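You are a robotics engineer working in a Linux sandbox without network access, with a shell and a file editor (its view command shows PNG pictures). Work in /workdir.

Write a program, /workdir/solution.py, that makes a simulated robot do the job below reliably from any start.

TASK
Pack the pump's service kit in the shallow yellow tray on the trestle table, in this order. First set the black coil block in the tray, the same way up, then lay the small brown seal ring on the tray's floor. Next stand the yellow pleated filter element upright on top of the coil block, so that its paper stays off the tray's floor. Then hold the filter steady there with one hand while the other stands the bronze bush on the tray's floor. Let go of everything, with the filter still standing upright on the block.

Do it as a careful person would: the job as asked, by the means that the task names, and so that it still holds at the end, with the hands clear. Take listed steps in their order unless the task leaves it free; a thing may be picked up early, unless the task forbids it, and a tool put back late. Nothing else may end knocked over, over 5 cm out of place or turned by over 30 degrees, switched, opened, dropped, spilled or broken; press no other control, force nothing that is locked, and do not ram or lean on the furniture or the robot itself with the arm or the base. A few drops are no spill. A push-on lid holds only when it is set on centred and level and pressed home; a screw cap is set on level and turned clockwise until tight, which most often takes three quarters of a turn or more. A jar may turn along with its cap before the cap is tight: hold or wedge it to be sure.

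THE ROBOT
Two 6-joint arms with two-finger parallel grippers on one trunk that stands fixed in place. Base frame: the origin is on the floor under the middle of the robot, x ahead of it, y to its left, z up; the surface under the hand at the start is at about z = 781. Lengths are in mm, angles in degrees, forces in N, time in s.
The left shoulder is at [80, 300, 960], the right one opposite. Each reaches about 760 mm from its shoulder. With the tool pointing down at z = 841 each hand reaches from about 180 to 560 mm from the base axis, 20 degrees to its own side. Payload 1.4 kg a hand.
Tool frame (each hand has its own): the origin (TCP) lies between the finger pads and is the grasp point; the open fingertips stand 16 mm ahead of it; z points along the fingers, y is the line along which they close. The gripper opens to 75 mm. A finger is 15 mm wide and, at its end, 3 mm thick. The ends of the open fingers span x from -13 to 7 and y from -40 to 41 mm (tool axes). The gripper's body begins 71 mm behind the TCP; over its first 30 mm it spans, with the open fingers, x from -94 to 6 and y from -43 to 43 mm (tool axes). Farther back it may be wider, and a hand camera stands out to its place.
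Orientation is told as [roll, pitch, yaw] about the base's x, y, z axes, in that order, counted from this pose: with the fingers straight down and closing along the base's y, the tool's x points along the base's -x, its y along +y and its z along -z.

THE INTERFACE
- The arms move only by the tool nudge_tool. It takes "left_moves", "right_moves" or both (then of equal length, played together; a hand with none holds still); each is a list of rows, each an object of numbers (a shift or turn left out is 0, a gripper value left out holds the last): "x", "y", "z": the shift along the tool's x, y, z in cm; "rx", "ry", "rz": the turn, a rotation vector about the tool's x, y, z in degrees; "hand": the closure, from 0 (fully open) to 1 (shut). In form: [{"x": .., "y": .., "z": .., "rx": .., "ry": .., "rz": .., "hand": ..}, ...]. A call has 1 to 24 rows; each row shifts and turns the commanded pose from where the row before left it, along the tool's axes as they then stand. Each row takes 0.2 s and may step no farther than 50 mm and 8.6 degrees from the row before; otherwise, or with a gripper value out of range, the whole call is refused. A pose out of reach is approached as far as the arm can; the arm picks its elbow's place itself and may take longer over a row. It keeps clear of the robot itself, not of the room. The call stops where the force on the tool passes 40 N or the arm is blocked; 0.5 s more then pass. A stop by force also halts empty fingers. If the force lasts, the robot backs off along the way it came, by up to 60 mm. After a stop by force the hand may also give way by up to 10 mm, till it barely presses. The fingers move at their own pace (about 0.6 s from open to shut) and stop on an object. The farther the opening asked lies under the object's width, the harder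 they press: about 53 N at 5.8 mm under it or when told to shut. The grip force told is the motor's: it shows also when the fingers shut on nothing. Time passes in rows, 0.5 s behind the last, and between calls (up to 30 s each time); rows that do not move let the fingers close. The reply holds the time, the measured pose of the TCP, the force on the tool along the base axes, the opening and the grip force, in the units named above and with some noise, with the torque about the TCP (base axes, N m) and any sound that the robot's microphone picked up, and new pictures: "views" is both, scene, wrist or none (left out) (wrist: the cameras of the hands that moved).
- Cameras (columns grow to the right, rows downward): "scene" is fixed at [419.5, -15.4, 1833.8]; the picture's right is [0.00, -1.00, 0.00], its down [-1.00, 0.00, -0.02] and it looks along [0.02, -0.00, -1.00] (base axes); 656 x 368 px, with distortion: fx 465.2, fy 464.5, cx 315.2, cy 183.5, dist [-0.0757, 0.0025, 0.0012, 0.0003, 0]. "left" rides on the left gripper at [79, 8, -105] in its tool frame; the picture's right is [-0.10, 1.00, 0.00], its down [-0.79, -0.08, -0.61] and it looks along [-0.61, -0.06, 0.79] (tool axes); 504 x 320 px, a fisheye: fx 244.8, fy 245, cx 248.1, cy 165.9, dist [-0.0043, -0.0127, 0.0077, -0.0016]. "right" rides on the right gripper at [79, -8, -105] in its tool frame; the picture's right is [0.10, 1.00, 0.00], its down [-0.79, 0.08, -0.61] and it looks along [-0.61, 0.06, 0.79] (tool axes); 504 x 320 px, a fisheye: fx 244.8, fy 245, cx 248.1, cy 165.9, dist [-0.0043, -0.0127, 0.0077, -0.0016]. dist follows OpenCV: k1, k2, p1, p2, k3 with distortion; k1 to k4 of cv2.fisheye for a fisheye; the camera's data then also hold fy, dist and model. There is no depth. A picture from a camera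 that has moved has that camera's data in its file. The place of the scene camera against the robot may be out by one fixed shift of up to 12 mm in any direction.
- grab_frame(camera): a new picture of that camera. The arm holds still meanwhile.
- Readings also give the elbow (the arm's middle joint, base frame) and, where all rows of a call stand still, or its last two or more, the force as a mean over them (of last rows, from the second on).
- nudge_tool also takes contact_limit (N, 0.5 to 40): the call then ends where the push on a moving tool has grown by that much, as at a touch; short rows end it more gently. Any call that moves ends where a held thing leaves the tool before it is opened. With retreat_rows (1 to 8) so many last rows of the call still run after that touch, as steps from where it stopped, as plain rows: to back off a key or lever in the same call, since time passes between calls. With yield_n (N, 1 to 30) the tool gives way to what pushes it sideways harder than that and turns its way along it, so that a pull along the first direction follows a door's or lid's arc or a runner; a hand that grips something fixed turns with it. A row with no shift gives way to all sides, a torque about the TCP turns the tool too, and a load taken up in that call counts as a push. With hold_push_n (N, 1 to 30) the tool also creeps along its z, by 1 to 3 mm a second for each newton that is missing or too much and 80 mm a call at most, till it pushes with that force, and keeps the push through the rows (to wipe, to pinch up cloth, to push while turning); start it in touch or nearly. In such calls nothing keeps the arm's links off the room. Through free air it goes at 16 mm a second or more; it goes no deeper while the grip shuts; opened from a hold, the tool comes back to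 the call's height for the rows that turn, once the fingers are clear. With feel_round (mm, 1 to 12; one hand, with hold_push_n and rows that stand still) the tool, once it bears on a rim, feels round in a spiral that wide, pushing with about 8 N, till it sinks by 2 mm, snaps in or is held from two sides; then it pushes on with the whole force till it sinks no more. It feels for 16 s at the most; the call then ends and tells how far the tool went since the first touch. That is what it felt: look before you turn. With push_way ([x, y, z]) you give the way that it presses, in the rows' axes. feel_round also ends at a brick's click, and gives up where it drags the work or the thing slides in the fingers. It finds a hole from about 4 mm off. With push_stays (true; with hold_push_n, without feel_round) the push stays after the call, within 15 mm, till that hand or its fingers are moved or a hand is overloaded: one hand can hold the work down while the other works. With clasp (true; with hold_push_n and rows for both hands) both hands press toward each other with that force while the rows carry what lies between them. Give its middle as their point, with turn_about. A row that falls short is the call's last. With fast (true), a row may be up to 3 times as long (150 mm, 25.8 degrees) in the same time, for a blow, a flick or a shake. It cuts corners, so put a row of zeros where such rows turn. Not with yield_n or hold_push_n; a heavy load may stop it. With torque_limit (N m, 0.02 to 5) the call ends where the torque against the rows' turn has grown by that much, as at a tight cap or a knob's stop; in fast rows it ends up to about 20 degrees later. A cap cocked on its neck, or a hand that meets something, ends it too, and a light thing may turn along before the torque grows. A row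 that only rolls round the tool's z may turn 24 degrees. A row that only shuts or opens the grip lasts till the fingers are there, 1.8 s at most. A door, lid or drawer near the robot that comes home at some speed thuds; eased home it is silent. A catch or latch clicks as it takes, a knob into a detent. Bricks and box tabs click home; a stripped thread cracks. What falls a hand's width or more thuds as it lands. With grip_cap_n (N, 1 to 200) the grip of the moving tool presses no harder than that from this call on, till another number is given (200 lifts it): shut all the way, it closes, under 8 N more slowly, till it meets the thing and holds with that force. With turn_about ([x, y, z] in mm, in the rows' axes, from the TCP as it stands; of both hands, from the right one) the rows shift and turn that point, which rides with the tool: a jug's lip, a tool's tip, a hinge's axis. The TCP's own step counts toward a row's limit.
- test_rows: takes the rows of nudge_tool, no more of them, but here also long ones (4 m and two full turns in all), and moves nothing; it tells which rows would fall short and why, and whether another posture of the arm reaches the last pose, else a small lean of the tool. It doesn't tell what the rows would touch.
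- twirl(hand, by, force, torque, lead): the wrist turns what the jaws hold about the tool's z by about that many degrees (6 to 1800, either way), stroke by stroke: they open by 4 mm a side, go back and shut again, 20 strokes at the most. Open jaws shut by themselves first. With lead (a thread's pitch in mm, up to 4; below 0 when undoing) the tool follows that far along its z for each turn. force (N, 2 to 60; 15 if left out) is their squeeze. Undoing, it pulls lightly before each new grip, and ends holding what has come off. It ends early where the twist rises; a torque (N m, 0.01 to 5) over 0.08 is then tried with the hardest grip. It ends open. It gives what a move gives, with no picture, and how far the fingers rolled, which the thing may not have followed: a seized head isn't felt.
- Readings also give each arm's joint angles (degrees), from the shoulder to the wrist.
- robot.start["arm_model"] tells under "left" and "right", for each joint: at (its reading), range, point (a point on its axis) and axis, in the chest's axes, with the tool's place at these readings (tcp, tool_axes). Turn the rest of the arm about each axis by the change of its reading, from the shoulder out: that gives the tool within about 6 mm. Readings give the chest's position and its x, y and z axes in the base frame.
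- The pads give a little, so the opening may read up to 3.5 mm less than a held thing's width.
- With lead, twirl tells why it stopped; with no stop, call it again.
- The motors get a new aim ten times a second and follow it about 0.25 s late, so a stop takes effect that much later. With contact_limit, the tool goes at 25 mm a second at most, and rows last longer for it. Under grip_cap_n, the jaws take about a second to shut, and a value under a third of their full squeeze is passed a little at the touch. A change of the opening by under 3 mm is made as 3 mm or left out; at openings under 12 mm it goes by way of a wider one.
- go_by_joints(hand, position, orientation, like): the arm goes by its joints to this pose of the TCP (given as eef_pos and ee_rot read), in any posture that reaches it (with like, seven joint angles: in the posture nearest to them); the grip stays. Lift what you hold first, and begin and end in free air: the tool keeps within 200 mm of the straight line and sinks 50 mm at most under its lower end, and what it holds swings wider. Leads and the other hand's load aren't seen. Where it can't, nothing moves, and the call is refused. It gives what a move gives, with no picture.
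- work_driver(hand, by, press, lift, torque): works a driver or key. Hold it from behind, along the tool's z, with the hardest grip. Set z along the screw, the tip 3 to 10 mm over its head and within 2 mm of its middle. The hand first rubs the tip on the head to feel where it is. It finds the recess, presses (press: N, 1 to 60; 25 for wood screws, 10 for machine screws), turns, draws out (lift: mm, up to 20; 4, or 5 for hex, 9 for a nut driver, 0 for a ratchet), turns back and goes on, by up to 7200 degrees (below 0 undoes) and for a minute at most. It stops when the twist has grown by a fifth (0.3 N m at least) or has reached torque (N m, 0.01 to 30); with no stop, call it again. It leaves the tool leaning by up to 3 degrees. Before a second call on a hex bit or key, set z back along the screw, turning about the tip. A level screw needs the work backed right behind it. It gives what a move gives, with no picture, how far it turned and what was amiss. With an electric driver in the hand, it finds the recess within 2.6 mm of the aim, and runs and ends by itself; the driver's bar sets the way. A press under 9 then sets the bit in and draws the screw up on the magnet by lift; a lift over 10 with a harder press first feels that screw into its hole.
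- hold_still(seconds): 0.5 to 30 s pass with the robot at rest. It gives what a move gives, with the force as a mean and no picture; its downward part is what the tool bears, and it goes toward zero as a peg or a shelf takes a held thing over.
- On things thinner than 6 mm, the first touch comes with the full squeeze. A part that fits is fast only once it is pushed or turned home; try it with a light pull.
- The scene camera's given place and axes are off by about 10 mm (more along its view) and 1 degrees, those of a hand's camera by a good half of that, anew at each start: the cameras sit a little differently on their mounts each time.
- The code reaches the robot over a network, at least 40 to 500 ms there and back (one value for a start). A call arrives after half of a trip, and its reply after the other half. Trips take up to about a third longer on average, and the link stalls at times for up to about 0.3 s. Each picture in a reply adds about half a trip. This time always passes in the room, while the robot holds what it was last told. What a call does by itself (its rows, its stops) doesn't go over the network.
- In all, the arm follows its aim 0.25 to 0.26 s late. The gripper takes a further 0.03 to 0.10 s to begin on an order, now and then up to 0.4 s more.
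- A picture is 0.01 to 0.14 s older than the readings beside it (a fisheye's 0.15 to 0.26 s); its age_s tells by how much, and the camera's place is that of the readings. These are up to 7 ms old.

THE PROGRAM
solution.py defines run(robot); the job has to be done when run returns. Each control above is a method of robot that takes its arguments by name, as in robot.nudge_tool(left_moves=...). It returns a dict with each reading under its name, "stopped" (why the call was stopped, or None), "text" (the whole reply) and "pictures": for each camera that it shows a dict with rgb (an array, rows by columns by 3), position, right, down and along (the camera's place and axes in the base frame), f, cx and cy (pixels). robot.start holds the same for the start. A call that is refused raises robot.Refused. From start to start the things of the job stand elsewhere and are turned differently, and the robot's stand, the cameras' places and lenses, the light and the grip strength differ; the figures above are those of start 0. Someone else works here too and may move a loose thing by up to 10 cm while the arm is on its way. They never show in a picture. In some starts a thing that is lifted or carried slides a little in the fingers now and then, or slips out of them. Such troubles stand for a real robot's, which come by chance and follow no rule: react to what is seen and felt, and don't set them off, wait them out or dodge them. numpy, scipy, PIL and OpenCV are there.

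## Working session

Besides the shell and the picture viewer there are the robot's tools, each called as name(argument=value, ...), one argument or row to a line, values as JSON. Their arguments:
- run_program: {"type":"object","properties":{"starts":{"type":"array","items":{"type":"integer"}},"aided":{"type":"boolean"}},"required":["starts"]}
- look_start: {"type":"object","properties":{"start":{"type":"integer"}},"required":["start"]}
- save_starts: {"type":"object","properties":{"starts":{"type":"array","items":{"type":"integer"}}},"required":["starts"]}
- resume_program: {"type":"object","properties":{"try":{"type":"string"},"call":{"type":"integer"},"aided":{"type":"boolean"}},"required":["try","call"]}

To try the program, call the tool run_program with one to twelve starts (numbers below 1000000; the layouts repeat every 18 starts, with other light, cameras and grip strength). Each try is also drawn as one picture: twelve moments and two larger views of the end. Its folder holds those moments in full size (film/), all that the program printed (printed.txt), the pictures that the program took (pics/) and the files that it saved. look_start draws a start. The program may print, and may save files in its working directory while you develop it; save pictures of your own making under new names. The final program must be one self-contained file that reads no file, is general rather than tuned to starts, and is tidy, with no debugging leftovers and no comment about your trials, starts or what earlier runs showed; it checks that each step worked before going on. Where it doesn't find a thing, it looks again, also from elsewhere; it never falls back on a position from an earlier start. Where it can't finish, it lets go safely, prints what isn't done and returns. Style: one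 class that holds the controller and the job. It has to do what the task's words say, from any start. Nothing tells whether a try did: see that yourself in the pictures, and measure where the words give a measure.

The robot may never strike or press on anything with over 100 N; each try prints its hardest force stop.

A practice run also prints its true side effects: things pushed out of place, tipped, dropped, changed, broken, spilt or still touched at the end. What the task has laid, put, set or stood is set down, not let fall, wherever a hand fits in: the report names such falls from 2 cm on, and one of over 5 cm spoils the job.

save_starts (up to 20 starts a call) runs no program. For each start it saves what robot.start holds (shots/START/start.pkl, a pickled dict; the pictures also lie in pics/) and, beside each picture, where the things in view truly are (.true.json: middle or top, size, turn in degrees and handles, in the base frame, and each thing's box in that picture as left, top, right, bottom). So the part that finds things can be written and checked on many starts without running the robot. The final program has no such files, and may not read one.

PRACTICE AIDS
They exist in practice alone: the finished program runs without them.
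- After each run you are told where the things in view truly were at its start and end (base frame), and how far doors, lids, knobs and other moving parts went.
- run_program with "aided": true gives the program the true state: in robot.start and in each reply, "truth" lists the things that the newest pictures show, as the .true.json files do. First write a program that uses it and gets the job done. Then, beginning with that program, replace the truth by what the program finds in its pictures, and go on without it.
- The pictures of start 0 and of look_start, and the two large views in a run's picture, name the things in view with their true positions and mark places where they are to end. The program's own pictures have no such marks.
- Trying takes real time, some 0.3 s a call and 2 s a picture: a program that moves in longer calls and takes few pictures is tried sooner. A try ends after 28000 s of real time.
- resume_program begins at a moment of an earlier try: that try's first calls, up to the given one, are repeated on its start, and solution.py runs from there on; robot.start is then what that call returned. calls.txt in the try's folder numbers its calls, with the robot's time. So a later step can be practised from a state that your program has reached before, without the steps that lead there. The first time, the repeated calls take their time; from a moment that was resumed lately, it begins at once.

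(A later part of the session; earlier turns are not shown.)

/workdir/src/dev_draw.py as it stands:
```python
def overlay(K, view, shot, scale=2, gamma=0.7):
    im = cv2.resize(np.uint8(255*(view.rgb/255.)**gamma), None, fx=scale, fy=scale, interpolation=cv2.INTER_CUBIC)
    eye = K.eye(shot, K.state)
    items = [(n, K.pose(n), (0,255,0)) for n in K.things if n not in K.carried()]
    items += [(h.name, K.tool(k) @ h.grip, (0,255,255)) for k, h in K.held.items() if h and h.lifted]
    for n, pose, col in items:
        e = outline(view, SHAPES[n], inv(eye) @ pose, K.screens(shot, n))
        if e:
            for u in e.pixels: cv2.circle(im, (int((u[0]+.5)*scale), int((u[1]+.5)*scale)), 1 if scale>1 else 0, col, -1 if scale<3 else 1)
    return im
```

```bash
cd /workdir/src; cat a_geometry.py; cat build.sh; cat brief.sh; cat tp.sh
```

```text
"""Packs the pump's service kit into the yellow tray.

The parts are found by fitting their outlines to the pictures. Every fit also
refines a model of where the cameras and hands truly are, so the arms are
steered by what is seen rather than by their motor readings alone.
Lengths are in mm, poses are 4x4 matrices, twists are [shift, rotation vector].
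"""
from functools import lru_cache
from itertools import product
from types import SimpleNamespace as Record

import cv2
import numpy as np
from numpy.linalg import inv, norm
from scipy.spatial import ConvexHull
from scipy.spatial.transform import Rotation

TRAY, BLOCK, RING, FILTER, BUSH = 'tray', 'coil block', 'seal ring', 'filter element', 'bush'
TABLE = 781.0                      # height of the table top
TRAY_FLOOR = 4.0                   # height of the tray's floor over the table
TRAY_INSIDE = np.array([146.0, 96.0])
WORK_AREA = (200, 860), (-380, 440)

SIDE = {'left': 1, 'right': -1}
OTHER = {'left': 'right', 'right': 'left'}
JOINT_RANGE = np.array([[-130, -75, 30, -80, -80, -112], [130, 110, 162, 80, 80, 112]])
SAG = np.array([0.07, 0.1, 0.35])  # unread give of shoulder, elbow and wrist, degrees per N m
SOFTNESS = np.array([0.7, 0.7, 0.7, 5.7, 5.7, 5.7])      # how far a motor trails its aim, degrees per N m
FRICTION = np.array([0.15, 0.55, 0.5, 0.35, 0.25, 0.15])  # how far it trails while it turns, degrees

# Where each camera's errors lie in the state vector, and how large they may be.
# An arm has joint offsets, give, a twist of its base and a twist of its camera's mount.
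SLOTS = {'scene': np.arange(6), 'left': np.arange(6, 27), 'right': np.arange(27, 48)}
SCENE_DOUBT = [10, 10, 15, 0.018, 0.018, 0.018]
ARM_DOUBT = [0.6, 0.8, 0.8, 3, 2, 2.5, 0.06, 0.1, 0.2, 10, 4, 6, 0.012, 0.015, 0.006,
             3.5, 3.5, 6, 0.006, 0.006, 0.006]
PLAY = [0.12, 0.15, 0.2, 0.3, 0.3, 0.3]                   # joint errors that change from place to place


# ---------------------------------------------------------------- geometry

def shift(x=0.0, y=0.0, z=0.0):
    pose = np.eye(4)
    pose[:3, 3] = x, y, z
    return pose


def turn(axis, degrees):
    """A turn about the x, y or z axis."""
    i, j = {'x': (1, 2), 'y': (2, 0), 'z': (0, 1)}[axis]
    c, s = np.cos(np.radians(degrees)), np.sin(np.radians(degrees))
    pose = np.eye(4)
    pose[i, i], pose[i, j], pose[j, i], pose[j, j] = c, -s, s, c
    return pose


def frame(rotation, place):
    pose = shift(*place)
    pose[:3, :3] = Rotation.from_matrix(rotation).as_matrix()
    return pose


def twist(vector):
    pose = shift(*vector[:3])
    pose[:3, :3] = cv2.Rodrigues(np.array(vector[3:], float))[0]
    return pose


def between(start, end):
    """The twist that leads from one pose to another, in the axes of the first."""
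    step = inv(start) @ end
    return np.r_[step[:3, 3], Rotation.from_matrix(step[:3, :3]).as_rotvec()]


def distance(start, end):
    """How far apart two poses are, a degree counting as 1.5 mm."""
    return norm(between(start, end) * [1, 1, 1, 86, 86, 86])


def apply(pose, points):
    return points @ np.swapaxes(pose[..., :3, :3], -1, -2) + pose[..., None, :3, 3]


def yaw_of(pose):
    """The heading of a pose whose y axis is about level."""
    return np.degrees(np.arctan2(-pose[0, 1], pose[1, 1]))


def apart(first, second):
    """The level distance between two poses."""
    return norm(first[:2, 3] - second[:2, 3])


def circle(radius, z, count=40, x=0.0):
    angle = np.arange(count) * 2 * np.pi / count
    return np.stack([x + radius * np.cos(angle), radius * np.sin(angle), np.full(count, z)], 1)


def drum(radius, bottom, top, count=40, x=0.0):
    return np.vstack([circle(radius, bottom, count, x), circle(radius, top, count, x)])


def box(xs, ys, zs):
    return np.array(list(product(xs, ys, zs)), float)


def slab(half_x, half_y, bottom, top):
    return box((-half_x, half_x), (-half_y, half_y), (bottom, top))


def pieces(start, end, step):
    """Cuts a line into pieces: rows of middle and direction."""
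    count = max(1, round(norm(end - start) / step))
    return [np.r_[start + (end - start) * (i + 0.5) / count, (end - start) / count] for i in range(count)]


def solid(parts, step, marks=(), sharp=True, berth=0, **extra):
    """A body of convex parts, with points along its edges and along marks on its top."""
    hulls, edges = [], []
    for corners in parts:
        hull = ConvexHull(corners)
        hulls.append(np.unique(hull.equations.round(5), axis=0))
        for face, j in product(range(len(hull.simplices)), range(3)):
            other = hull.neighbors[face, j]
            first, second = hull.equations[[face, other], :3]
            if other > face and first @ second < 0.9999:
                ends = corners[np.delete(hull.simplices[face], j)]
                crease = sharp and first @ second < 0.9
                edges += [np.r_[piece, first, second, crease] for piece in pieces(*ends, step)]
    for mark in marks:
        for ends in zip(mark, np.roll(mark, 1, 0)):
            edges += [np.r_[piece, 0, 0, 1, 0, 0, 1, True] for piece in pieces(*ends, step)]
    edges, corners = np.array(edges), np.vstack(parts)
    middle = (corners.min(0) + corners.max(0)) / 2
    return Record(hulls=hulls, points=edges[:, :3], tangents=edges[:, 3:6], faces=(edges[:, 6:9], edges[:, 9:12]),
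                  crease=edges[:, 12] > 0, corners=corners, middle=middle, berth=berth,
                  radius=norm(corners - middle, axis=1).max(), **extra)


def hidden(body, points, eye, margin):
    """Which points the body, grown by the margin, hides from the eye (all in the body's axes)."""
    covered = np.zeros(len(points), bool)
    for planes in body.hulls:
        near = points @ planes[:, :3].T + planes[:, 3] - margin
        far = planes[:, :3] @ eye + planes[:, 3] - margin
        crossing = near / np.where(np.abs(near - far) < 1e-9, 1e-9, near - far)
        enter = np.where(near > 0, np.where(far > 0, 2, crossing), 0).max(1)
        leave = np.where(far > 0, np.where(near > 0, -1, crossing), 1).min(1)
        covered |= enter < leave
    return covered


def clearance(points, obstacles, enough=40.0):
    """For each set of points, its least distance from the obstacles (pairs of body and pose)."""
    room = np.full(points.shape[:-1], enough)
    for body, pose in obstacles:
        local = apply(inv(pose), points)
        near = (np.abs(local - body.middle) < np.ptp(body.corners, axis=0) / 2 + enough + body.berth).all(-1)
        local = local[near]
        gaps = [(local @ planes[:, :3].T + planes[:, 3]).max(1) for planes in body.hulls]
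        room[near] = np.minimum(room[near], np.min(gaps, 0) - body.berth)
    return room.min(-1)


# ---------------------------------------------------------------- the parts

# pinches: how high over its foot a part is gripped and how far ahead of the TCP, the usual way and
# for the longest reach; squeeze: with what force; skin: points that show its colour; hue: its range
# from red (0) to yellow (1), or None for black.
SHAPES = {
    TRAY: solid([slab(149.8, 99.8, 0, 44), np.vstack([slab(153, 103, 41.5, 45.8), slab(154.6, 104.6, 42.7, 44.6)])],
                8, sharp=False, skin=slab(150, 100, 45.9, 46), hue=(0.45, 2), round=False),
    BLOCK: solid([np.vstack([slab(57, 22, 0, 65), slab(65, 22, 8, 57), slab(57, 30, 8, 57)])], 4,
                 [circle(4, 66.5, 10, x) for x in (-40, 40)],
                 skin=box((-52, -22, 0, 22, 52), (-14, 14), (65.2,)), hue=None, round=False,
                 width=60, give=6, pinches=[(39, 0)], squeeze=200, mass=1.1, relay_cost=2),
    RING: solid([drum(25.7, 0.3, 9.7)], 4, [circle(18, 9.7, 30)],
                skin=circle(22, 10, 16), hue=(-1, 0.42), round=True,
                width=51, give=25, pinches=[(7, 11)], squeeze=10, mass=0.01, relay_cost=1),
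    FILTER: solid([drum(31, 0.5, 2.5), drum(30, 1, 119), drum(31, 118, 120)], 5, [circle(11.8, 120, 20)],
                  skin=np.vstack([drum(30.3, 40, 85, 12), circle(5, 120.2, 4)]), hue=(0.48, 2), round=True,
                  width=60, give=9, pinches=[(80, 0), (100, 5)], squeeze=20, mass=0.13, relay_cost=3),
    BUSH: solid([drum(22, 0.5, 3.5), drum(17.9, 1, 34)], 3, [circle(11.6, 34, 30)],
                skin=np.vstack([circle(18.3, 20, 12), circle(15, 34.2, 12)]), hue=(0.48, 2), round=True,
                width=36, give=5, pinches=[(20, 6), (27, 10)], squeeze=35, mass=0.18, relay_cost=2),
}
BODIES = {**SHAPES, TRAY: solid([box((146 * s, 154 * s), (-104, 104), (0, 45.3)) for s in (-1, 1)]
                                + [box((-154, 154), (96 * s, 104 * s), (0, 45.3)) for s in (-1, 1)], 50),
          RING: solid([drum(25.7, -5, 9.7)], 8)}
TABLE_TOP = solid([slab(1500, 1500, -200, 0)], 5000)


def aligned(name, pose, like):
    """The same placing of a symmetric part, spun about its axis to be most like another pose."""
    r = pose[:3, :3].T @ like[:3, :3]
    spin = np.degrees(np.arctan2(r[1, 0] - r[0, 1], r[0, 0] + r[1, 1]))
    return pose @ turn('z', spin if SHAPES[name].round else 180 * round(spin / 180))


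# ---------------------------------------------------------------- the robot

UPPER_ARM = solid([slab(45, 50, -40, 300)], 50, berth=12)
FOREARM = solid([box((-95, 30), (-50, 50), (-40, 70)), box((-95, -25), (-36, 36), (70, 280))], 50, berth=12)
WRIST = solid([box((-98, 32), (-32, 32), (-34, 34)), box((-62, 35), (-36, 36), (-110, -20))], 30, berth=12)


def shoulder(hand):
    return shift(60, 300 * SIDE[hand], 960)


def mount(hand):
    """The nominal pose of a hand's camera in its tool frame."""
    s = SIDE[hand]
    axes = [[-0.098 * s, 0.995, 0], [-0.787, -0.078 * s, -0.612], [-0.609, -0.0595 * s, 0.791]]
    return frame(np.transpose(axes), (79.2, 7.9 * s, -104.9))


@lru_cache(maxsize=None)
def gripper(hand, opening, whole=True):
    """A hand in its tool frame: whole, or only what its own camera sees."""
    parts = []
    for s in (-1, 1):
        tip, knee, root, heel = (box((far, near), (s * opening / 2, s * (opening / 2 + thick)), (z,))
                                 for z, far, near, thick in
                                 ((16, -6, 6.5, 2.6), (-14, -26, 8, 6.3), (-52, -62, 8, 22), (-72, -72, 8, 22)))
        parts += [np.vstack([tip, knee]), np.vstack([knee, root, heel])]
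    rack = SIDE[hand] * (opening / 2 + np.array([-35, 22]))
    parts += [box((-5, 9), rack, (-74, -66)), box((-94, 7), (-50, 50), (-101, -68))]
    if whole:
        camera = np.array([83, 8 * SIDE[hand], -110])
        parts += [drum(42, -170, -101, 8, -44), box((-100, -80), -rack, (-78, -62)),
                  box((0, 80), camera[1] + np.array([-8, 8]), (-125, -105)), slab(14, 16, -14, 14) + camera]
    return solid(parts, 16, berth=12)


def finger_edges(opening):
    """The finger edges that stand out in a hand's own picture."""
    lines = [[(6.25, 2.6, 14.4), (8.1, 6.3, -14.6), (8.1, 21.9, -52)],
             [(6.25, 2.6, 14.4), (6.25, 0, 14.4), (-5.8, 0, 14.4), (-25.7, 0, -13), (-40.8, 1.1, -29)]]
    edges = []
    for s, line in product((-1, 1), lines):
        corners = (np.array(line) + (0, opening / 2, 0)) * (1, s, 1)
        for ends in zip(corners, corners[1:]):
            edges += pieces(*ends, 3)
    edges = np.array(edges)
    faces = np.tile([1.0, 0, -1], (len(edges), 1))
    return Record(hulls=[], points=edges[:, :3], tangents=edges[:, 3:], faces=(faces, faces),
                  crease=np.ones(len(edges), bool), middle=np.zeros(3), radius=50, skin=np.zeros((0, 3)))


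def links(hand, joints):
    """The poses of upper arm, forearm, wrist and tool at these joint angles."""
    upper = shoulder(hand) @ turn('z', joints[0]) @ shift(20) @ turn('y', joints[1])
    fore = upper @ shift(z=264) @ turn('y', joints[2])
    wrist = fore @ shift(-60, 0, 245) @ turn('y', joints[3])
    return upper, fore, wrist, wrist @ shift(z=74) @ turn('x', joints[4]) @ turn('z', joints[5]) @ shift(44, 0, 166.2)


def joints_for(hand, tools):
    """The joint angles for one tool pose or many; out of reach the elbow is stretched past its range."""
    x, y, z = np.moveaxis((inv(shoulder(hand)) @ tools @ shift(-44, 0, -166.2))[..., :3, 3], -1, 0)
    swing = np.arctan2(y, x)
    c, s = np.cos(swing)[..., None], np.sin(swing)[..., None]
    ahead, aside = c * tools[..., 0, :] + s * tools[..., 1, :], c * tools[..., 1, :] - s * tools[..., 0, :]
    pitch = np.arctan2(ahead[..., 2], tools[..., 2, 2]) % (2 * np.pi)
    out, up = np.hypot(x, y) - 20 - 74 * np.sin(pitch), z - 74 * np.cos(pitch)
    fore = np.hypot(245, 60)
    bend = np.arccos(np.clip((out ** 2 + up ** 2 - 264 ** 2 - fore ** 2) / (2 * 264 * fore), -1, 1))
    lean = np.arctan2(out, up) - np.arctan2(fore * np.sin(bend), 264 + fore * np.cos(bend))
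    elbow = bend + np.arctan2(60, 245)
    return np.degrees(np.stack([swing, lean, elbow, pitch - lean - elbow, np.arcsin(np.clip(-aside[..., 2], -1, 1)),
                                np.arctan2(aside[..., 0], aside[..., 1])], -1))


def wrist_poses(hand, tools):
    """Where the wrist's housing is at these tool poses."""
    joints = joints_for(hand, tools).reshape(-1, 6)
    poses = (tools @ shift(-44, 0, -166.2)).reshape(-1, 4, 4)
    poses[:, :3, :3] = Rotation.from_euler('ZY', np.c_[joints[:, 0], joints[:, 1:4].sum(1)], degrees=True).as_matrix()
    return poses.reshape(tools.shape)


def hand_points(hand, opening, tools):
    """Points along the edges of hand and wrist at these tool poses."""
    return np.concatenate([apply(tools, gripper(hand, opening).points), apply(wrist_poses(hand, tools), WRIST.points)], -2)


def arm_bodies(hand, opening, tool):
    """The bodies and poses of an arm whose tool is at this pose."""
    return list(zip((UPPER_ARM, FOREARM, WRIST, gripper(hand, opening)), links(hand, joints_for(hand, tool))))


def beside_arm(hand, working, pose):
    """The level distance of a pose from the line between a shoulder and the place where that arm works."""
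    along, to_pose = ((p - shoulder(hand))[:2, 3] for p in (working, pose))
    return norm(to_pose - along * np.clip(to_pose @ along / (along @ along), 0, 1))


def weight_torques(hand, joints, load):
    """What the weight of the arm and of a load (kg) asks of shoulder, elbow and wrist, in N m."""
    upper, fore, wrist, tool = links(hand, joints)
    points = np.array([upper[:3, 3], fore[:3, 3], wrist[:3, 3], (tool @ shift(-44, 0, -130))[:3, 3], tool[:3, 3]])
    out = points @ turn('z', joints[0])[:3, 0]
    centres, masses = np.array([out[:2].mean(), out[1:3].mean(), out[3], out[4]]), np.array([1, 1, 1.2, load])
    return np.array([masses[i:] @ (centres[i:] - out[i]) for i in range(3)]) * 9.81e-3


def droop(hand, joints, load):
    """How far each joint must be aimed past its angle to bear a load (kg) at the TCP."""
    heights = np.array([links(hand, joints + step)[-1][2, 3] for step in np.vstack([np.zeros(6), np.eye(6)])])
    return SOFTNESS * load * 9.81e-3 * np.degrees(heights[1:] - heights[0])


def tool_pose(place, heading, tilt):
    """Fingers down, then tilted forward along the heading, closing along a level line."""
    return shift(*place) @ turn('z', heading) @ turn('y', 180 - tilt)


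def to_polar(hand, tool):
    """A tool pose as reach, bearing, height, heading off the bearing and tilt, seen from the shoulder."""
    x, y = tool[:2, 3] - shoulder(hand)[:2, 3]
    bearing, heading = np.degrees(np.arctan2(y, x)), yaw_of(tool)
    tilt = np.degrees(np.arctan2(tool[:3, 2] @ turn('z', heading)[:3, 0], -tool[2, 2]))
    return np.array([np.hypot(x, y), bearing, tool[2, 3], (heading - bearing + 180) % 360 - 180, tilt])


def from_polar(hand, polar):
    reach, bearing, height, heading, tilt = polar
    x, y = (shoulder(hand) @ turn('z', bearing) @ shift(reach))[:2, 3]
    return tool_pose((x, y, height), bearing + heading, tilt)


def polar_line(hand, start, end):
    """Tool poses in small steps between two polar ones."""
    whole = between(from_polar(hand, start), from_polar(hand, end))
    count = int(max(norm(whole[:3]) / 22, np.degrees(norm(whole[3:])) / 5, abs(end[3] - start[3]) / 5)) + 2
    return np.array([from_polar(hand, polar) for polar in np.linspace(start, end, count)])


cd /workdir/src
python - "$1" <<'P'
import sys
files=['a_geometry.py','b_vision.py','c_job.py']+([] if sys.argv[1]=='final' else ['dev_draw.py','dev_wrap.py'])
open('../solution.py','w').write('\n\n\n'.join(open(f).read().strip('\n') for f in files)+'\n')
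P
grep -E "^(PLAN|PRINT|GRASP|Traceback|  gripped|  down)|STOP|REFUSED|in hand|out of reach" $1/out.txt | cut -c1-190
export OMP_NUM_THREADS=1
a=(); b=(); i=0; for n in "$@"; do if ((i%2)); then b+=($n); else a+=($n); fi; ((i++)); done
python t_plan.py ${a[@]} > /tmp/a.txt 2>&1 & python t_plan.py ${b[@]} > /tmp/b.txt 2>&1; wait; cat /tmp/a.txt /tmp/b.txt
```

```bash
cd /workdir/src; sed -n 255,440p c_job.py
```

```text
        return [shift(z=self.support(name, pose) - pose[2, 3]) @ pose for pose in poses], np.diag(spread)

    def follow(self, view, shot, name, least):
        """Searches a picture for a part and, if it scores at least this much, takes it to be there."""
        eye, screens, shape = self.eye(shot, self.state), self.screens(shot, name), SHAPES[name]
        poses, spread = self.guesses(view, shot, name)
        scans = sorted((scan(view, shape, inv(eye) @ pose, spread, screens) for pose in poses), key=lambda s: -s[0])
        fits = [match(view, shape, pose, np.diag([3, 3, 4, 0.015, 0.015, 0.03]), screens) for _, pose in scans[:6]]
        others = [] if name == TRAY else self.standing(but=name)
        fits = [fit for fit in fits if fit and fit.score > least and fit.share > 0.4
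                and clearance(apply(eye @ fit.pose, np.vstack([shape.corners, shape.middle])), others) > -6]
        if not fits:
            return False
        fit = max(fits, key=lambda fit: fit.score)
        self.locate(name, eye @ fit.pose, 40)
        self.record(shot, self.things[name], fit)
        return True

    def survey(self, hand, bearing, *wanted):
        """Looks over the table along a bearing from three sides, until the wanted parts are all seen."""
        missing = set(wanted)
        for reach, aside, heading, tilt in ((370, 0, 0, 8), (450, -12, 35, 24), (450, 12, -35, 24)):
            self.travel(hand, from_polar(hand, (reach, bearing + aside, 985, heading, tilt)))
            missing -= self.look(hand, *missing)
            if wanted and not missing:
                break
        self.park(hand)

    def missing(self):
        """Forgets the parts that were not seen where they should be, and names all that are not known."""
        self.things = {name: thing for name, thing in self.things.items() if thing.seen}
        return [name for name in SHAPES if name not in self.things]

    def take_stock(self):
        """Looks over the whole table with the arms out of the way, and seeks what is missing."""
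        for hand in SIDE:
            self.park(hand)
        self.look('scene', *SHAPES)
        if self.missing():
            self.look('scene', *self.missing())
        for inward, hand in product((25, 55, 0), SIDE):
            if self.missing():
                self.survey(hand, -inward * SIDE[hand], *self.missing())
        if self.missing():
            raise RuntimeError('not found: ' + ', '.join(self.missing()))

    # ------------------------------------------------------------ moving

    def nudge(self, hand, rows, **options):
        """Plays rows and checks that they ran through and that a held part is still there."""
        for first in range(0, len(rows), 24):
            self.reading.update(self.robot.nudge_tool(**{hand + '_moves': rows[first:first + 24]}, **options))
            held, stopped = self.held[hand], self.reading['stopped'] or ''
            if stopped:
                self.aim[hand] = self.joints(hand)
            if held and ('left the tool' in stopped or not self.has_in_fingers(hand, held.name)):
                self.held[hand] = None
                self.things.pop(held.name, None)
                raise RuntimeError(f'the {held.name} has left the fingers')
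            if stopped:
                raise RuntimeError(stopped)

    def has_in_fingers(self, hand, name):
        return -SHAPES[name].give < self.reading[hand + '_opening'] - SHAPES[name].width < 6

    def steer(self, hand, aims, pace):
        """Leads the motors' aim through joint angles, by at most so many mm a row."""
        rows, last = [], links(hand, self.aim[hand])[-1]
        for aim in aims:
            origin, whole = last, between(last, links(hand, aim)[-1])
            count = int(max(norm(whole[:3]) / pace, np.degrees(norm(whole[3:])) / 7)) + 1
            for i in range(1, count + 1):
                pose = origin @ twist(whole * i / count)
                step, last = between(last, pose), pose
                rows.append(dict(zip(ROW_KEYS, np.r_[step[:3] / 10, np.degrees(step[3:])].tolist())))
        self.aim[hand] = aims[-1]
        self.nudge(hand, rows + [{}, {}])

    def bearing_aim(self, hand, joints):
        """The aim at which the arm just bears its load at these joint angles."""
        return joints + droop(hand, joints, self.load(hand))

    def relax(self, hand):
        """Stays in place, pushes on nothing, and takes up or gives up the weight of a part."""
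        self.steer(hand, [self.bearing_aim(hand, self.joints(hand))], 8)

    def command(self, hand, tool):
        """What the joints must read for the tool to be truly at this pose."""
        joints = joints_for(hand, inv(self.base(hand, self.state)) @ tool)
        return joints - self.joint_errors(hand, self.posture(hand, joints), self.state)

    def move(self, hand, path, pace=12):
        """Moves through true tool poses, with each joint's aim leading by its friction."""
        joints, aims = self.joints(hand), []
        lead = self.aim[hand] - self.bearing_aim(hand, joints)
        for tool in path:
            target = self.command(hand, tool)
            way = np.sign(target - joints)
            lead = np.where(np.abs(target - joints) > 0.08, way * np.maximum(way * lead, FRICTION), lead)
            aims += [self.bearing_aim(hand, angles) + lead for angles in ([target] if aims else [joints, target])]
            joints = target
        self.steer(hand, aims, pace)

    def settle(self, hand, tool, within, pace=12):
        """Moves straight to a pose and corrects until the soft arm is truly there."""
        for _ in range(4):
            miss = between(self.tool(hand), tool)
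            if norm(miss[:3]) < within and np.degrees(norm(miss[3:])) < within:
                return
            self.move(hand, [tool], pace)
        if norm(between(self.tool(hand), tool)[:3]) > within + 4:
            raise RuntimeError(f'the {hand} arm does not get to its pose')

    def margins(self, hand, tools):
        """How many degrees each joint has to spare at these poses."""
        joints = joints_for(hand, inv(self.base(hand, self.state)) @ tools) - self.state[SLOTS[hand][:6]]
        return np.minimum(joints - JOINT_RANGE[0], JOINT_RANGE[1] - joints)

    def obstacles(self, hand, but=None):
        return self.standing(but) + self.keep_out + self.bodies(OTHER[hand])

    def within_reach(self, hand, polar):
        """The pose nearest to a polar one that the arm can take, by drawing in and tilting."""
        changes = sorted(product(range(-160, 81, 20), range(-30, 41, 10)), key=lambda c: abs(c[0]) + 2.5 * abs(c[1]))
        for reach, tilt in changes:
            changed = polar + (reach, 0, 0, 0, tilt)
            if self.margins(hand, from_polar(hand, changed)).min() > -3:
                return changed
        return polar

    def room_along(self, hand, tools):
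        """How clear the hand and what it carries are of everything else, at each of these poses."""
        points, held = hand_points(hand, self.gap(hand), tools), self.held[hand]
        if held:
            points = np.concatenate([points, apply(tools @ held.grip, BODIES[held.name].points)], 1)
        return clearance(points, self.obstacles(hand) + [(TABLE_TOP, shift(z=TABLE))])

    def route(self, hand, goal):
        """Legs that lead up, across and down to a pose, no farther round than it takes to pass everything well."""
        start, end = to_polar(hand, self.tool(hand)), to_polar(hand, goal)
        best, route = 6, None
        detours = product(np.arange(max(start[2], end[2]), 1120, 20), (0, 70, 140))
        for top, inward in sorted(detours, key=sum):
            first, last = (self.within_reach(hand, np.r_[p[:2], top, p[3:]]) for p in (start, end))
            middle = self.within_reach(hand, (first + last) / 2 - (inward, 0, 0, 0, 0))
            legs = [polar_line(hand, *ends) for ends in ((start, first), (first, middle), (middle, last), (last, end))]
            legs[1:3] = [np.vstack([legs[1], legs[2][1:]])]
            if self.margins(hand, np.vstack(legs)[1:]).min() < -8:
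                continue
            up, across, down = (self.room_along(hand, leg) for leg in legs)
            room = min(up.min() + max(0, 25 - up[0]), across.min(), down.min() + max(0, 25 - down[-1]))
            if room > best + 2:
                best, route = room, legs
            if best > 21:
                break
        if route is None:
            raise RuntimeError(f'the {hand} arm finds no clear way')
        route[-1][-1] = goal
        return route

    def travel(self, hand, goal):
        """Goes to a pose through free air, where only friction can keep the arm from its aim."""
        for leg in self.route(hand, goal):
            if len(leg) > 3 or distance(self.tool(hand), leg[-1]) > 6:
                self.move(hand, leg[1:], pace=35)
                rest = self.bearing_aim(hand, self.joints(hand))
                self.aim[hand] = np.clip(self.aim[hand], rest - FRICTION, rest + FRICTION)
        self.play[hand] = self.extend(np.zeros(6), PLAY)

    def park(self, hand):
        goal = from_polar(hand, (290, 22 * SIDE[hand], 975, -50 * SIDE[hand], 5))
        if norm(between(self.tool(hand), goal)[:3]) > 30:
            self.travel(hand, goal)

    def open_to(self, hand, opening):
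        if abs(self.reading[hand + '_opening'] - opening) > 3:
            self.nudge(hand, [{'hand': 1 - opening / 75}, {}, {}])

    # ------------------------------------------------------------ planning

    @staticmethod
    def grips(name):
        """A part's pose in the tool, for each pinch and each tilt of the hand; the fingertips stay over its foot."""
        grips = []
        for (height, ahead), tilt in product(SHAPES[name].pinches, TILTS):
            tool = tool_pose((0, 0, height), 0, tilt) @ shift(z=-ahead)
```

```bash
cd /workdir/src; cat dev_wrap.py; cat t_plan.py; cat ed.py; ls
```

```text
# ================= DEV WRAPPER =================
import pickle, time, traceback, builtins
NAMES={'kit tray':TRAY,'coil block':BLOCK,'small shaft seal':RING,'filter element':FILTER,'large bronze bush':BUSH}
OUT=[None]; SAVE=[True]
def say(*a):
    builtins.print(*a,file=OUT[0],flush=True)
def print(*a):
    builtins.print(*a); say('PRINT',*a)
np.set_printoptions(precision=1,suppress=True,linewidth=200)
def pack(r):
    r=dict(r)
    if r.get('pictures'): r['pictures']={c:{**p,'rgb':cv2.imencode('.png',p['rgb'])[1]} for c,p in r['pictures'].items()}
    return r
class Tap:
    def __init__(s,robot):
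        s.robot=robot; s.start=robot.start; s.Refused=robot.Refused; s.log=[('start',{},pack(robot.start))]; s.truth={}; s.n=0; s.note(robot.start)
    def note(s,r):
        s.last=r
        for t in r.get('truth') or []:
            if t['name'] in NAMES:
                n=NAMES[t['name']]
                if n in s.truth and norm(np.array(t['centre'])-s.truth[n]['centre'])>6: say('      TRUTH moved',n,s.truth[n]['centre'],'->',t['centre'],'tilt',t.get('tilt'))
                s.truth[n]=t
    def __getattr__(s,name):
        def call(**kw):
            s.n+=1
            try: r=getattr(s.robot,name)(**kw)
            except s.Refused as e:
                s.log.append((name,kw,str(e))); say('   REFUSED',name,e); raise
            s.log.append((name,kw,pack(r))); s.note(r)
            if name=='nudge_tool':
                h='left' if 'left_moves' in kw else 'right'; rows=kw[h+'_moves']
                say('    #%d t%.0f %s %d rows'%(s.n,r['time'],h[0],len(rows)),np.array(r[h+'_eef_pos']),'F',np.array(r.get(h+'_mean force',r[h+'_force'])),'op',r[h+'_opening'],r[h+'_finger_force'],{k:v for k,v in kw.items() if 'moves' not in k} or '','STOP '+str(r['stopped']) if r['stopped'] else '',
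                    *[l for l in r['text'].split('\n') if not l.startswith(('left_','right_','time','chest','stopped')) and 'joints allow' not in l])
            return r
        return call
class Dev(KitPacker):
    def err(s,n,T):
        t=s.robot.truth.get(n)
        if not t: return ''
        c=apply(T,SHAPES[n].middle[None])[0]
        return 'err%s'%(c-t['centre'])+('' if SHAPES[n].round else ' yaw%.1f'%((yaw_of(T)-t['yaw']+90)%180-90))+(' TILT %s'%t['tilt'] if t.get('tilt') else '')
    def record(s,shot,thing,fit):
        n=[k for k,v in s.things.items() if v is thing]; s.scores.append('%s %.2f'%(n[0][:4] if n else 'fing',fit.score)); super().record(shot,thing,fit)
    def look_at_hand(s,view,shot):
        held=s.held[shot.camera]; g=held.grip.copy() if held else None
        super().look_at_hand(view,shot)
        if held and held.lifted:
            d=between(g,held.grip); say('      in hand: change',d[:3],np.degrees(d[3:]),s.err(held.name,s.tool(shot.camera)@held.grip),'tilt %.1f'%np.degrees(np.arccos((s.tool(shot.camera)@held.grip)[2,2])))
    def screens(s,shot,name):
        s.shot=shot; return super().screens(shot,name)
    def look(s,camera,*wanted):
        s.scores=[]; t0=time.process_time(); old={n:t for n,t in s.things.items()}
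        seen=super().look(camera,*wanted)
        say('    #%d look %s want %s: %s  (%.1fs)'%(s.robot.n,camera,[w[:4] for w in wanted],', '.join(s.scores),time.process_time()-t0))
        for n in s.things:
            if n in seen and (n in wanted or old.get(n) is not s.things[n]): say('       ',n,s.pose(n)[:3,3],'NEW' if old.get(n) is not s.things[n] else '',s.err(n,s.pose(n)))
        if SAVE[0]:
            view=Record(camera=camera,**s.robot.last['pictures'][camera])
            cv2.imwrite('v%03d_%s.jpg'%(s.robot.n,camera),overlay(s,view,s.shot)[...,::-1])
        return seen
    def grasp(s,hand,name,*a,**k):
        say('GRASP',hand,name); super().grasp(hand,name,*a,**k); say('  gripped at',to_polar(hand,s.tool(hand)),'TCP in part',inv(s.held[hand].grip)[:3,3])
    def set_down(s,hand,*a,**k):
        say('SET DOWN',hand); super().set_down(hand,*a,**k); T=s.tool(hand)@s.held[hand].grip; say('  down at',to_polar(hand,s.tool(hand)),'part',T[:3,3],'in tray',(inv(s.pose(TRAY))@T)[:3,3])
    def move(s,hand,path,*a,**k):
        super().move(hand,path,*a,**k); T=s.tool(hand); say('         miss',T[:3,3]-path[-1][:3,3],np.degrees(between(path[-1],T)[3:]))
    def let_go(s,hand):
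        say('LET GO',hand); super().let_go(hand)
    def plan(s,name):
        t0=time.process_time(); leg=super().plan(name); say('PLAN',name,leg.hand,'relay' if leg.relay is not None else '','(%.1fs)'%(time.process_time()-t0)); return leg
def run(robot):
    OUT[0]=open('out.txt','w'); tap=Tap(robot)
    try: Dev(tap).run()
    except Exception:
        say(traceback.format_exc()); builtins.print(traceback.format_exc())
    finally: pickle.dump(tap.log,open('log.pkl','wb'))
import sys,pickle,json,time
exec(open('a_geometry.py').read()+open('b_vision.py').read()+open('c_job.py').read())
np.set_printoptions(precision=0,suppress=True,linewidth=200)
NAMES={'kit tray':TRAY,'coil block':BLOCK,'small shaft seal':RING,'filter element':FILTER,'large bronze bush':BUSH}
class Fake:
    class Refused(Exception): pass
    def __init__(s,start):
        s.start={k:v for k,v in start.items() if k!='pictures'}; s.r=dict(s.start); s.t=0; s.calls=0; s.cmd={}
    def nudge_tool(s,left_moves=None,right_moves=None,**kw):
        h='left' if left_moves else 'right'; T=s.cmd.setdefault(h,K.motor_pose(h)); s.calls+=1; q=K.joints(h)
        for row in left_moves or right_moves:
            v=[row.get(k,0) for k in('x','y','z','rx','ry','rz')]; assert norm(v[:3])<=5 and norm(v[3:])<=8.6
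            T=T@twist(np.r_[np.array(v[:3])*10,np.radians(v[3:])]); s.t+=.2
            a=joints_for(h,T); a=a-droop(h,q,K.load(h)); q=np.clip(q,a-FRICTION*1.1,a+FRICTION*1.1)
            if 'hand' in row: s.r[h+'_opening']=SHAPES[cur].width if row['hand']==1 else 75*(1-row['hand'])
        s.cmd[h]=T; T=links(h,q)[-1]; s.r[h+'_eef_pos']=T[:3,3]; s.r[h+'_ee_rot']=Rotation.from_matrix(T[:3,:3]@np.diag([-1,1,-1])).as_euler('xyz',degrees=True); s.r['stopped']=None; s.t+=.5
        return s.r
def layout(i):
    if i<18: src=i
    else: src=i%18
    tr={NAMES[t['name']]:shift(*t['centre'][:2],TABLE)@turn('z',t['yaw']) for t in json.load(open(f'../shots/{src}/pics/000_scene.true.json'))['things'] if t['name'] in NAMES}
    if i>=18:
        rng=np.random.default_rng(i); n=list(SHAPES)[rng.integers(5)]
        while 1:
            a=rng.uniform(0,7); d=rng.uniform(40,100); T=shift(d*np.cos(a),d*np.sin(a))@tr[n]
            if clearance(apply(T,SHAPES[n].points),[(SHAPES[m],tr[m]) for m in tr if m!=n])>10 and T[0,3]>290: tr[n]=T; print('moved',n,T[:2,3],end=' '); break
    return pickle.load(open(f'../shots/{src}/start.pkl','rb')),tr
for i in map(int,sys.argv[1:]):
    s,tr=layout(i); F=Fake(s); K=KitPacker(F); t0=time.time(); looks=[0]
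    def look(cam,*w):
        looks[0]+=1
        for n in tr:
            if n not in K.things: K.locate(n,tr[n],1)
            K.things[n].seen=True
        return set(tr)
    K.look=look; g=K.grasp; lg=K.let_go
    def grasp(hand,name,grip,pose=None):
        global cur; cur=name; g(hand,name,grip,pose); p=to_polar(hand,K.tool(hand)); print('%s:%s r%d h%d t%d'%(hand[0].upper(),name[:4],p[0],p[3],round(p[4])),end='')
    def let_go(hand):
        n=K.held[hand].name; p=to_polar(hand,K.tool(hand)); T=K.tool(hand)@K.held[hand].grip; q=(inv(K.pose(TRAY))@T)[:2,3]*np.sign(K.pose(TRAY)[0,0])
        print(' > r%d h%d %s'%(p[0],p[3],q if K.lies_over(TRAY,T,TRAY_INSIDE) else 'RELAY'),end=' | '); lg(hand)
    K.grasp=grasp; K.let_go=let_go
    import builtins; n=[0]
    def print(*a,**k):
        builtins.print(*a,**k)
        if str(a[0]).startswith('Trying'):
            n[0]+=1
            if n[0]>2: raise StopIteration
    print(i,end=' ')
    try: K.run()
    except StopIteration: pass
    pass; print('[%.0fs]'%(time.time()-t0),end=' ',flush=True)
def sub(path, *pairs):
    s=open(path).read()
    for a,b in zip(pairs[::2],pairs[1::2]):
        assert s.count(a)==1,(s.count(a),a)
        s=s.replace(a,b)
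    open(path,'w').write(s)
def method(path,name,text):
    import re
    s=open(path).read()
    m=re.search(r'^( *)(@\w+.*\n *)?def '+name+r'\(',s,re.M); assert m,name
    ind=m.group(1)
    body=s.index('def '+name+'(',m.start())
    e=re.search(r'\n\n+(?= {0,%d}\S)'%len(ind),s[body:]); end=body+e.start()
    new=text.strip('\n')
    s=s[:m.start()]+new+s[end:] if new else s[:m.start()]+s[body+e.end():]
    open(path,'w').write(s)
a_geometry.py
b_vision.py
brief.sh
build.sh
c_job.py
dev_draw.py
dev_wrap.py
ed.py
t_det.py
t_dims.py
t_fric.py
t_plan.py
t_rep2.py
t_replay.py
t_x.py
tp.sh
```

```bash
cd /workdir/src; cat b_vision.py
```

```text
# ---------------------------------------------------------------- pictures

def project(view, points):
    """Camera coordinates to pixels."""
    x, y, z = np.moveaxis(points, -1, 0)
    k = view.dist
    if view.model == 'fisheye':
        off_axis = np.hypot(x, y) + 1e-6
        angle = np.arctan2(off_axis, z)
        square = angle * angle
        scale = angle * (1 + square * (k[0] + square * (k[1] + square * (k[2] + square * k[3])))) / off_axis
        u, v = x * scale, y * scale
    else:
        x, y = x / z, y / z
        square = x * x + y * y
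        scale = 1 + square * (k[0] + square * (k[1] + square * k[4]))
        u = x * scale + 2 * k[2] * x * y + k[3] * (square + 2 * x * x)
        v = y * scale + 2 * k[3] * x * y + k[2] * (square + 2 * y * y)
    return np.stack([view.f * u + view.cx, view.fy * v + view.cy], -1)


def sample(image, pixels):
    """The image's channels at a table of pixels."""
    table = np.ascontiguousarray(pixels, np.float32).reshape(-1, pixels.shape[-2], 2)
    values = [cv2.remap(image, table[i:i + 30000], None, cv2.INTER_LINEAR) for i in range(0, len(table), 30000)]
    return np.concatenate(values).reshape(pixels.shape[:-1] + (-1,))


def warmth(colours):
    return (colours[..., 0] - colours[..., 2]) / (colours[..., 0] + colours[..., 2] + 20)


def colour_match(shape, colours):
    """A factor for a fit's score: 1 if these are the shape's colours, less if not."""
    warm = np.clip((warmth(colours) - 0.03) / 0.1, 0, 1).mean()
    if shape.hue is None:
        return min(1, 1.4 - warm)
    red, green, blue = colours.mean(0)
    hue = (green - blue) / max(red - blue, 1)
    return min(1, 0.4 + warm) * max(0.55, 1 - 3 * abs(hue - np.clip(hue, *shape.hue)))


def read_picture(camera, picture):
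    """A picture with its colour cast removed, its gradients and its edge directions (as doubled angles)."""
    view = Record(camera=camera, **picture)
    view.dist = [float(k) for k in view.dist]
    colours = cv2.GaussianBlur(view.rgb.astype(np.float32), (0, 0), 0.6)
    greys = colours[(np.abs(warmth(colours)) < 0.2) & (colours[..., 1] > 25)]
    view.colours = colours / np.median(greys / greys.mean(1, keepdims=True), 0) if len(greys) else colours
    view.light = cv2.GaussianBlur(np.sqrt(view.rgb.astype(np.float32) * 128 + 200), (0, 0), 0.8)
    view.gx, view.gy = (cv2.Sobel(view.light, cv2.CV_32F, i, 1 - i) / 8 for i in (1, 0))
    xx, yy, xy = (view.gx ** 2).sum(2), (view.gy ** 2).sum(2), (view.gx * view.gy).sum(2)
    grain = max(4.0, 2 * float(np.median(xx + yy)))
    view.field = cv2.GaussianBlur(np.dstack([xx - yy, 2 * xy]) / (xx + yy + grain)[..., None], (0, 0), 0.6)
    return view


def in_sight(view, pose, points, screens):
    """Which points of a body at this pose in the camera lie in the picture and behind no screen."""
    points = apply(pose, points)
    pixels = project(view, points)
    seen = (points[:, 2] > 10) & (pixels > 3).all(1) & (pixels < np.array(view.rgb.shape[1::-1]) - 4).all(1)
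    if view.model == 'fisheye':
        seen &= norm(pixels - (view.cx, view.cy), axis=1) < 245
    for body, place in screens:
        back = inv(place)
        seen[seen] = ~hidden(body, apply(back, points[seen]), back[:3, 3], 1.5)
    return seen


def outline(view, shape, pose, screens):
    """The edge points of a shape that should show in the picture, or None if they are too few."""
    eye = inv(pose)[:3, 3]
    first, second = (((eye - shape.points) * face).sum(1) > 0 for face in shape.faces)
    chosen = np.flatnonzero((first != second) | (first & second & shape.crease))
    chosen = chosen[~hidden(shape, shape.points[chosen], eye, -0.15)]
    seen = in_sight(view, pose, shape.points[chosen], screens)
    if seen.sum() < 12:
        return None
    points = shape.points[chosen[seen]]
    pixels = project(view, apply(pose, points))
    along = project(view, apply(pose, points + shape.tangents[chosen[seen]])) - pixels
    length = norm(along, axis=1) + 1e-9
    normals = along[:, ::-1] * (-1, 1) / length[:, None]
    slope = np.stack([((project(view, apply(pose, points + 0.01 * axis)) - pixels) * normals).sum(1) / 0.01
                      for axis in np.eye(3)], 1)
    return Record(points=points, pixels=pixels, normals=normals, weights=np.minimum(length / 3, 1),
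                  share=seen.mean(), slope=np.hstack([slope, np.cross(points, slope)]))


def agreement(view, edge, pixels):
    """How well the picture's edges run along an outline drawn at these pixels: 0 by chance, 1 at best."""
    x, y = edge.normals.T
    doubled = np.stack([x * x - y * y, 2 * x * y], 1) * edge.weights[:, None]
    return np.tensordot(sample(view.field, pixels), doubled.astype(np.float32), 2) / (edge.weights.sum() + 5)


def scan(view, shape, pose, spread, screens):
    """Tries a grid of poses within the spread (a root of a twist's covariance): best score and pose."""
    edge = outline(view, shape, pose, screens)
    if edge is None:
        return 0, pose
    weights = np.sqrt(edge.weights / edge.weights.sum())[:, None]
    _, sizes, axes = np.linalg.svd(edge.slope @ spread * weights, full_matrices=False)
    counts = (2.4 * sizes[:3]).astype(int)
    if np.prod(2 * counts + 1) > 80000:
        return 0, pose
    grid = np.stack(np.meshgrid(*(np.arange(-n, n + 1) * 1.3 / (size + 1e-9) for n, size in zip(counts, sizes))), -1)
    grid = grid[norm(grid, axis=-1) < 3.3]
    twists = axes[:3] @ spread.T
    motions = np.stack([(t[:3] + np.cross(t[3:], edge.points)) @ pose[:3, :3].T for t in twists])
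    points = np.tensordot(grid.astype(np.float32), motions.astype(np.float32), 1)
    points += apply(pose, edge.points)
    scores = agreement(view, edge, project(view, points)) - 0.004 * (grid ** 2).sum(1)
    return scores.max(), pose @ twist(grid[scores.argmax()] @ twists)


def nearest_edges(view, edge, reach):
    """For each outline point: how far off, across the outline, the picture's edge lies, and how sure that is."""
    offsets = np.arange(-reach - 1, reach + 1.01, 0.5)
    normals = edge.normals[:, None]
    pixels = edge.pixels[:, None] + offsets[:, None] * normals
    strength = norm(sample(view.gx, pixels) * normals[..., :1] + sample(view.gy, pixels) * normals[..., 1:], axis=-1)
    before, peak, after = strength[:, :-2], strength[:, 1:-1], strength[:, 2:]
    merit = np.where((peak >= before) & (peak > after), np.sqrt(peak) * np.exp(-0.85 * (offsets[1:-1] / reach) ** 2), 0)
    best = np.arange(len(merit)), merit.argmax(1)
    before, peak, after = before[best], peak[best], after[best]
    fraction = np.clip(0.25 * (before - after) / np.minimum(before - 2 * peak + after, -1e-6), -0.5, 0.5)
    return offsets[1:-1][best[1]] + fraction, (merit[best] > 0) * np.clip((peak - 1.5) / 4, 0, 1)


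def match(view, shape, guess, spread, screens):
    """Fits a shape to the picture near a guessed pose. Returns None where it is out of sight."""
    score, pose = scan(view, shape, guess, spread, screens)
    if score <= 0:
        return None
    prior = inv(spread @ spread.T)
    for reach in (4, 3, 2, 2):
        edge = outline(view, shape, pose, screens)
        if edge is None:
            return None
        gaps, trust = nearest_edges(view, edge, reach)
        step, back = np.zeros(6), -between(guess, pose)
        for _ in range(4):
            weights = trust * edge.weights / (1 + ((gaps - edge.slope @ step) * 4 / reach) ** 2) ** 2
            information = edge.slope.T @ (edge.slope * weights[:, None])
            pull = edge.slope.T @ (weights * gaps)
            step = np.linalg.solve(information + prior, pull + prior @ back)
        pose = pose @ twist(step)
    score = float(agreement(view, edge, project(view, apply(pose, edge.points))))
    skin = shape.skin[~hidden(shape, shape.skin, inv(pose)[:3, 3], 0)]
    skin = skin[in_sight(view, pose, skin, screens)]
    if len(skin):
        score *= colour_match(shape, sample(view.colours, project(view, apply(pose, skin))))
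    # A blurred or slightly wrong outline errs as a whole, most of all in its distance.
    eye = inv(pose)[:3, 3]
    blur = 0.3 * norm(eye) / view.f + 0.003 * shape.radius
    doubt = np.diag([0.4 ** 2 + blur ** 2] * 3 + [0.003 ** 2 + (blur / shape.radius) ** 2] * 3)
    doubt[:3, :3] += np.outer(eye, eye) * (blur / shape.radius) ** 2
    covariance = inv(information + np.diag([1e-4] * 3 + [0.1] * 3))
    return Record(pose=pose, score=score, share=edge.share, offset=covariance @ (pull - information @ step),
                  covariance=2 * covariance + doubt)


def plan_view(view, eye, image, height):
    """An image seen from above on a level plane, over the work area, 2 mm to the pixel."""
    xs, ys = (np.arange(low - 150, high + 150, 2.0) for low, high in WORK_AREA)
    grid = np.stack(np.meshgrid(xs, ys, [height]), -1)[:, :, 0]
    points = apply(inv(eye), grid)
    return sample(image, project(view, points))[..., 0] * (points[..., 2] > 20), grid


def tray_guesses(view, eye):
    """Poses for the tray, from large yellow patches."""
    warm, grid = plan_view(view, eye, warmth(view.colours), TABLE + 40)
    patches = cv2.morphologyEx((warm > 0.25).astype(np.uint8), cv2.MORPH_OPEN, np.ones((3, 3), np.uint8))
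    guesses = []
    for contour in cv2.findContours(patches, cv2.RETR_EXTERNAL, cv2.CHAIN_APPROX_SIMPLE)[0]:
        (column, row), (long, short), angle = cv2.minAreaRect(contour)
        if long < short:
            long, short, angle = short, long, angle + 90
        if 110 < long < 230 and 70 < short < 170:
            x, y = grid[0, 0, :2] + (2 * column, 2 * row)
            guesses.append(shift(x, y, TABLE) @ turn('z', angle))
    return guesses


def block_guesses(view, eye):
    """Poses for the coil block, from pairs of bright spots as far apart as its studs."""
    light, grid = plan_view(view, eye, view.light.min(2), TABLE + 68)
    spots = cv2.GaussianBlur(light - cv2.morphologyEx(light, cv2.MORPH_OPEN, np.ones((9, 9), np.uint8)), (0, 0), 1.2)
    around = cv2.dilate(spots, 1 - cv2.circle(np.zeros((15, 15), np.uint8), (7, 7), 5, 1, -1))
    peaks = (spots == cv2.dilate(spots, np.ones((7, 7), np.uint8))) & (spots > 1.5 * around + 4)
    studs = grid[peaks][np.argsort((around - spots)[peaks])[:60], :2]
    return [shift(*(a + b) / 2, TABLE) @ turn('z', np.degrees(np.arctan2(*(a - b)[::-1])))
            for i, a in enumerate(studs) for b in studs[:i] if abs(norm(a - b) - 80) < 7]
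```

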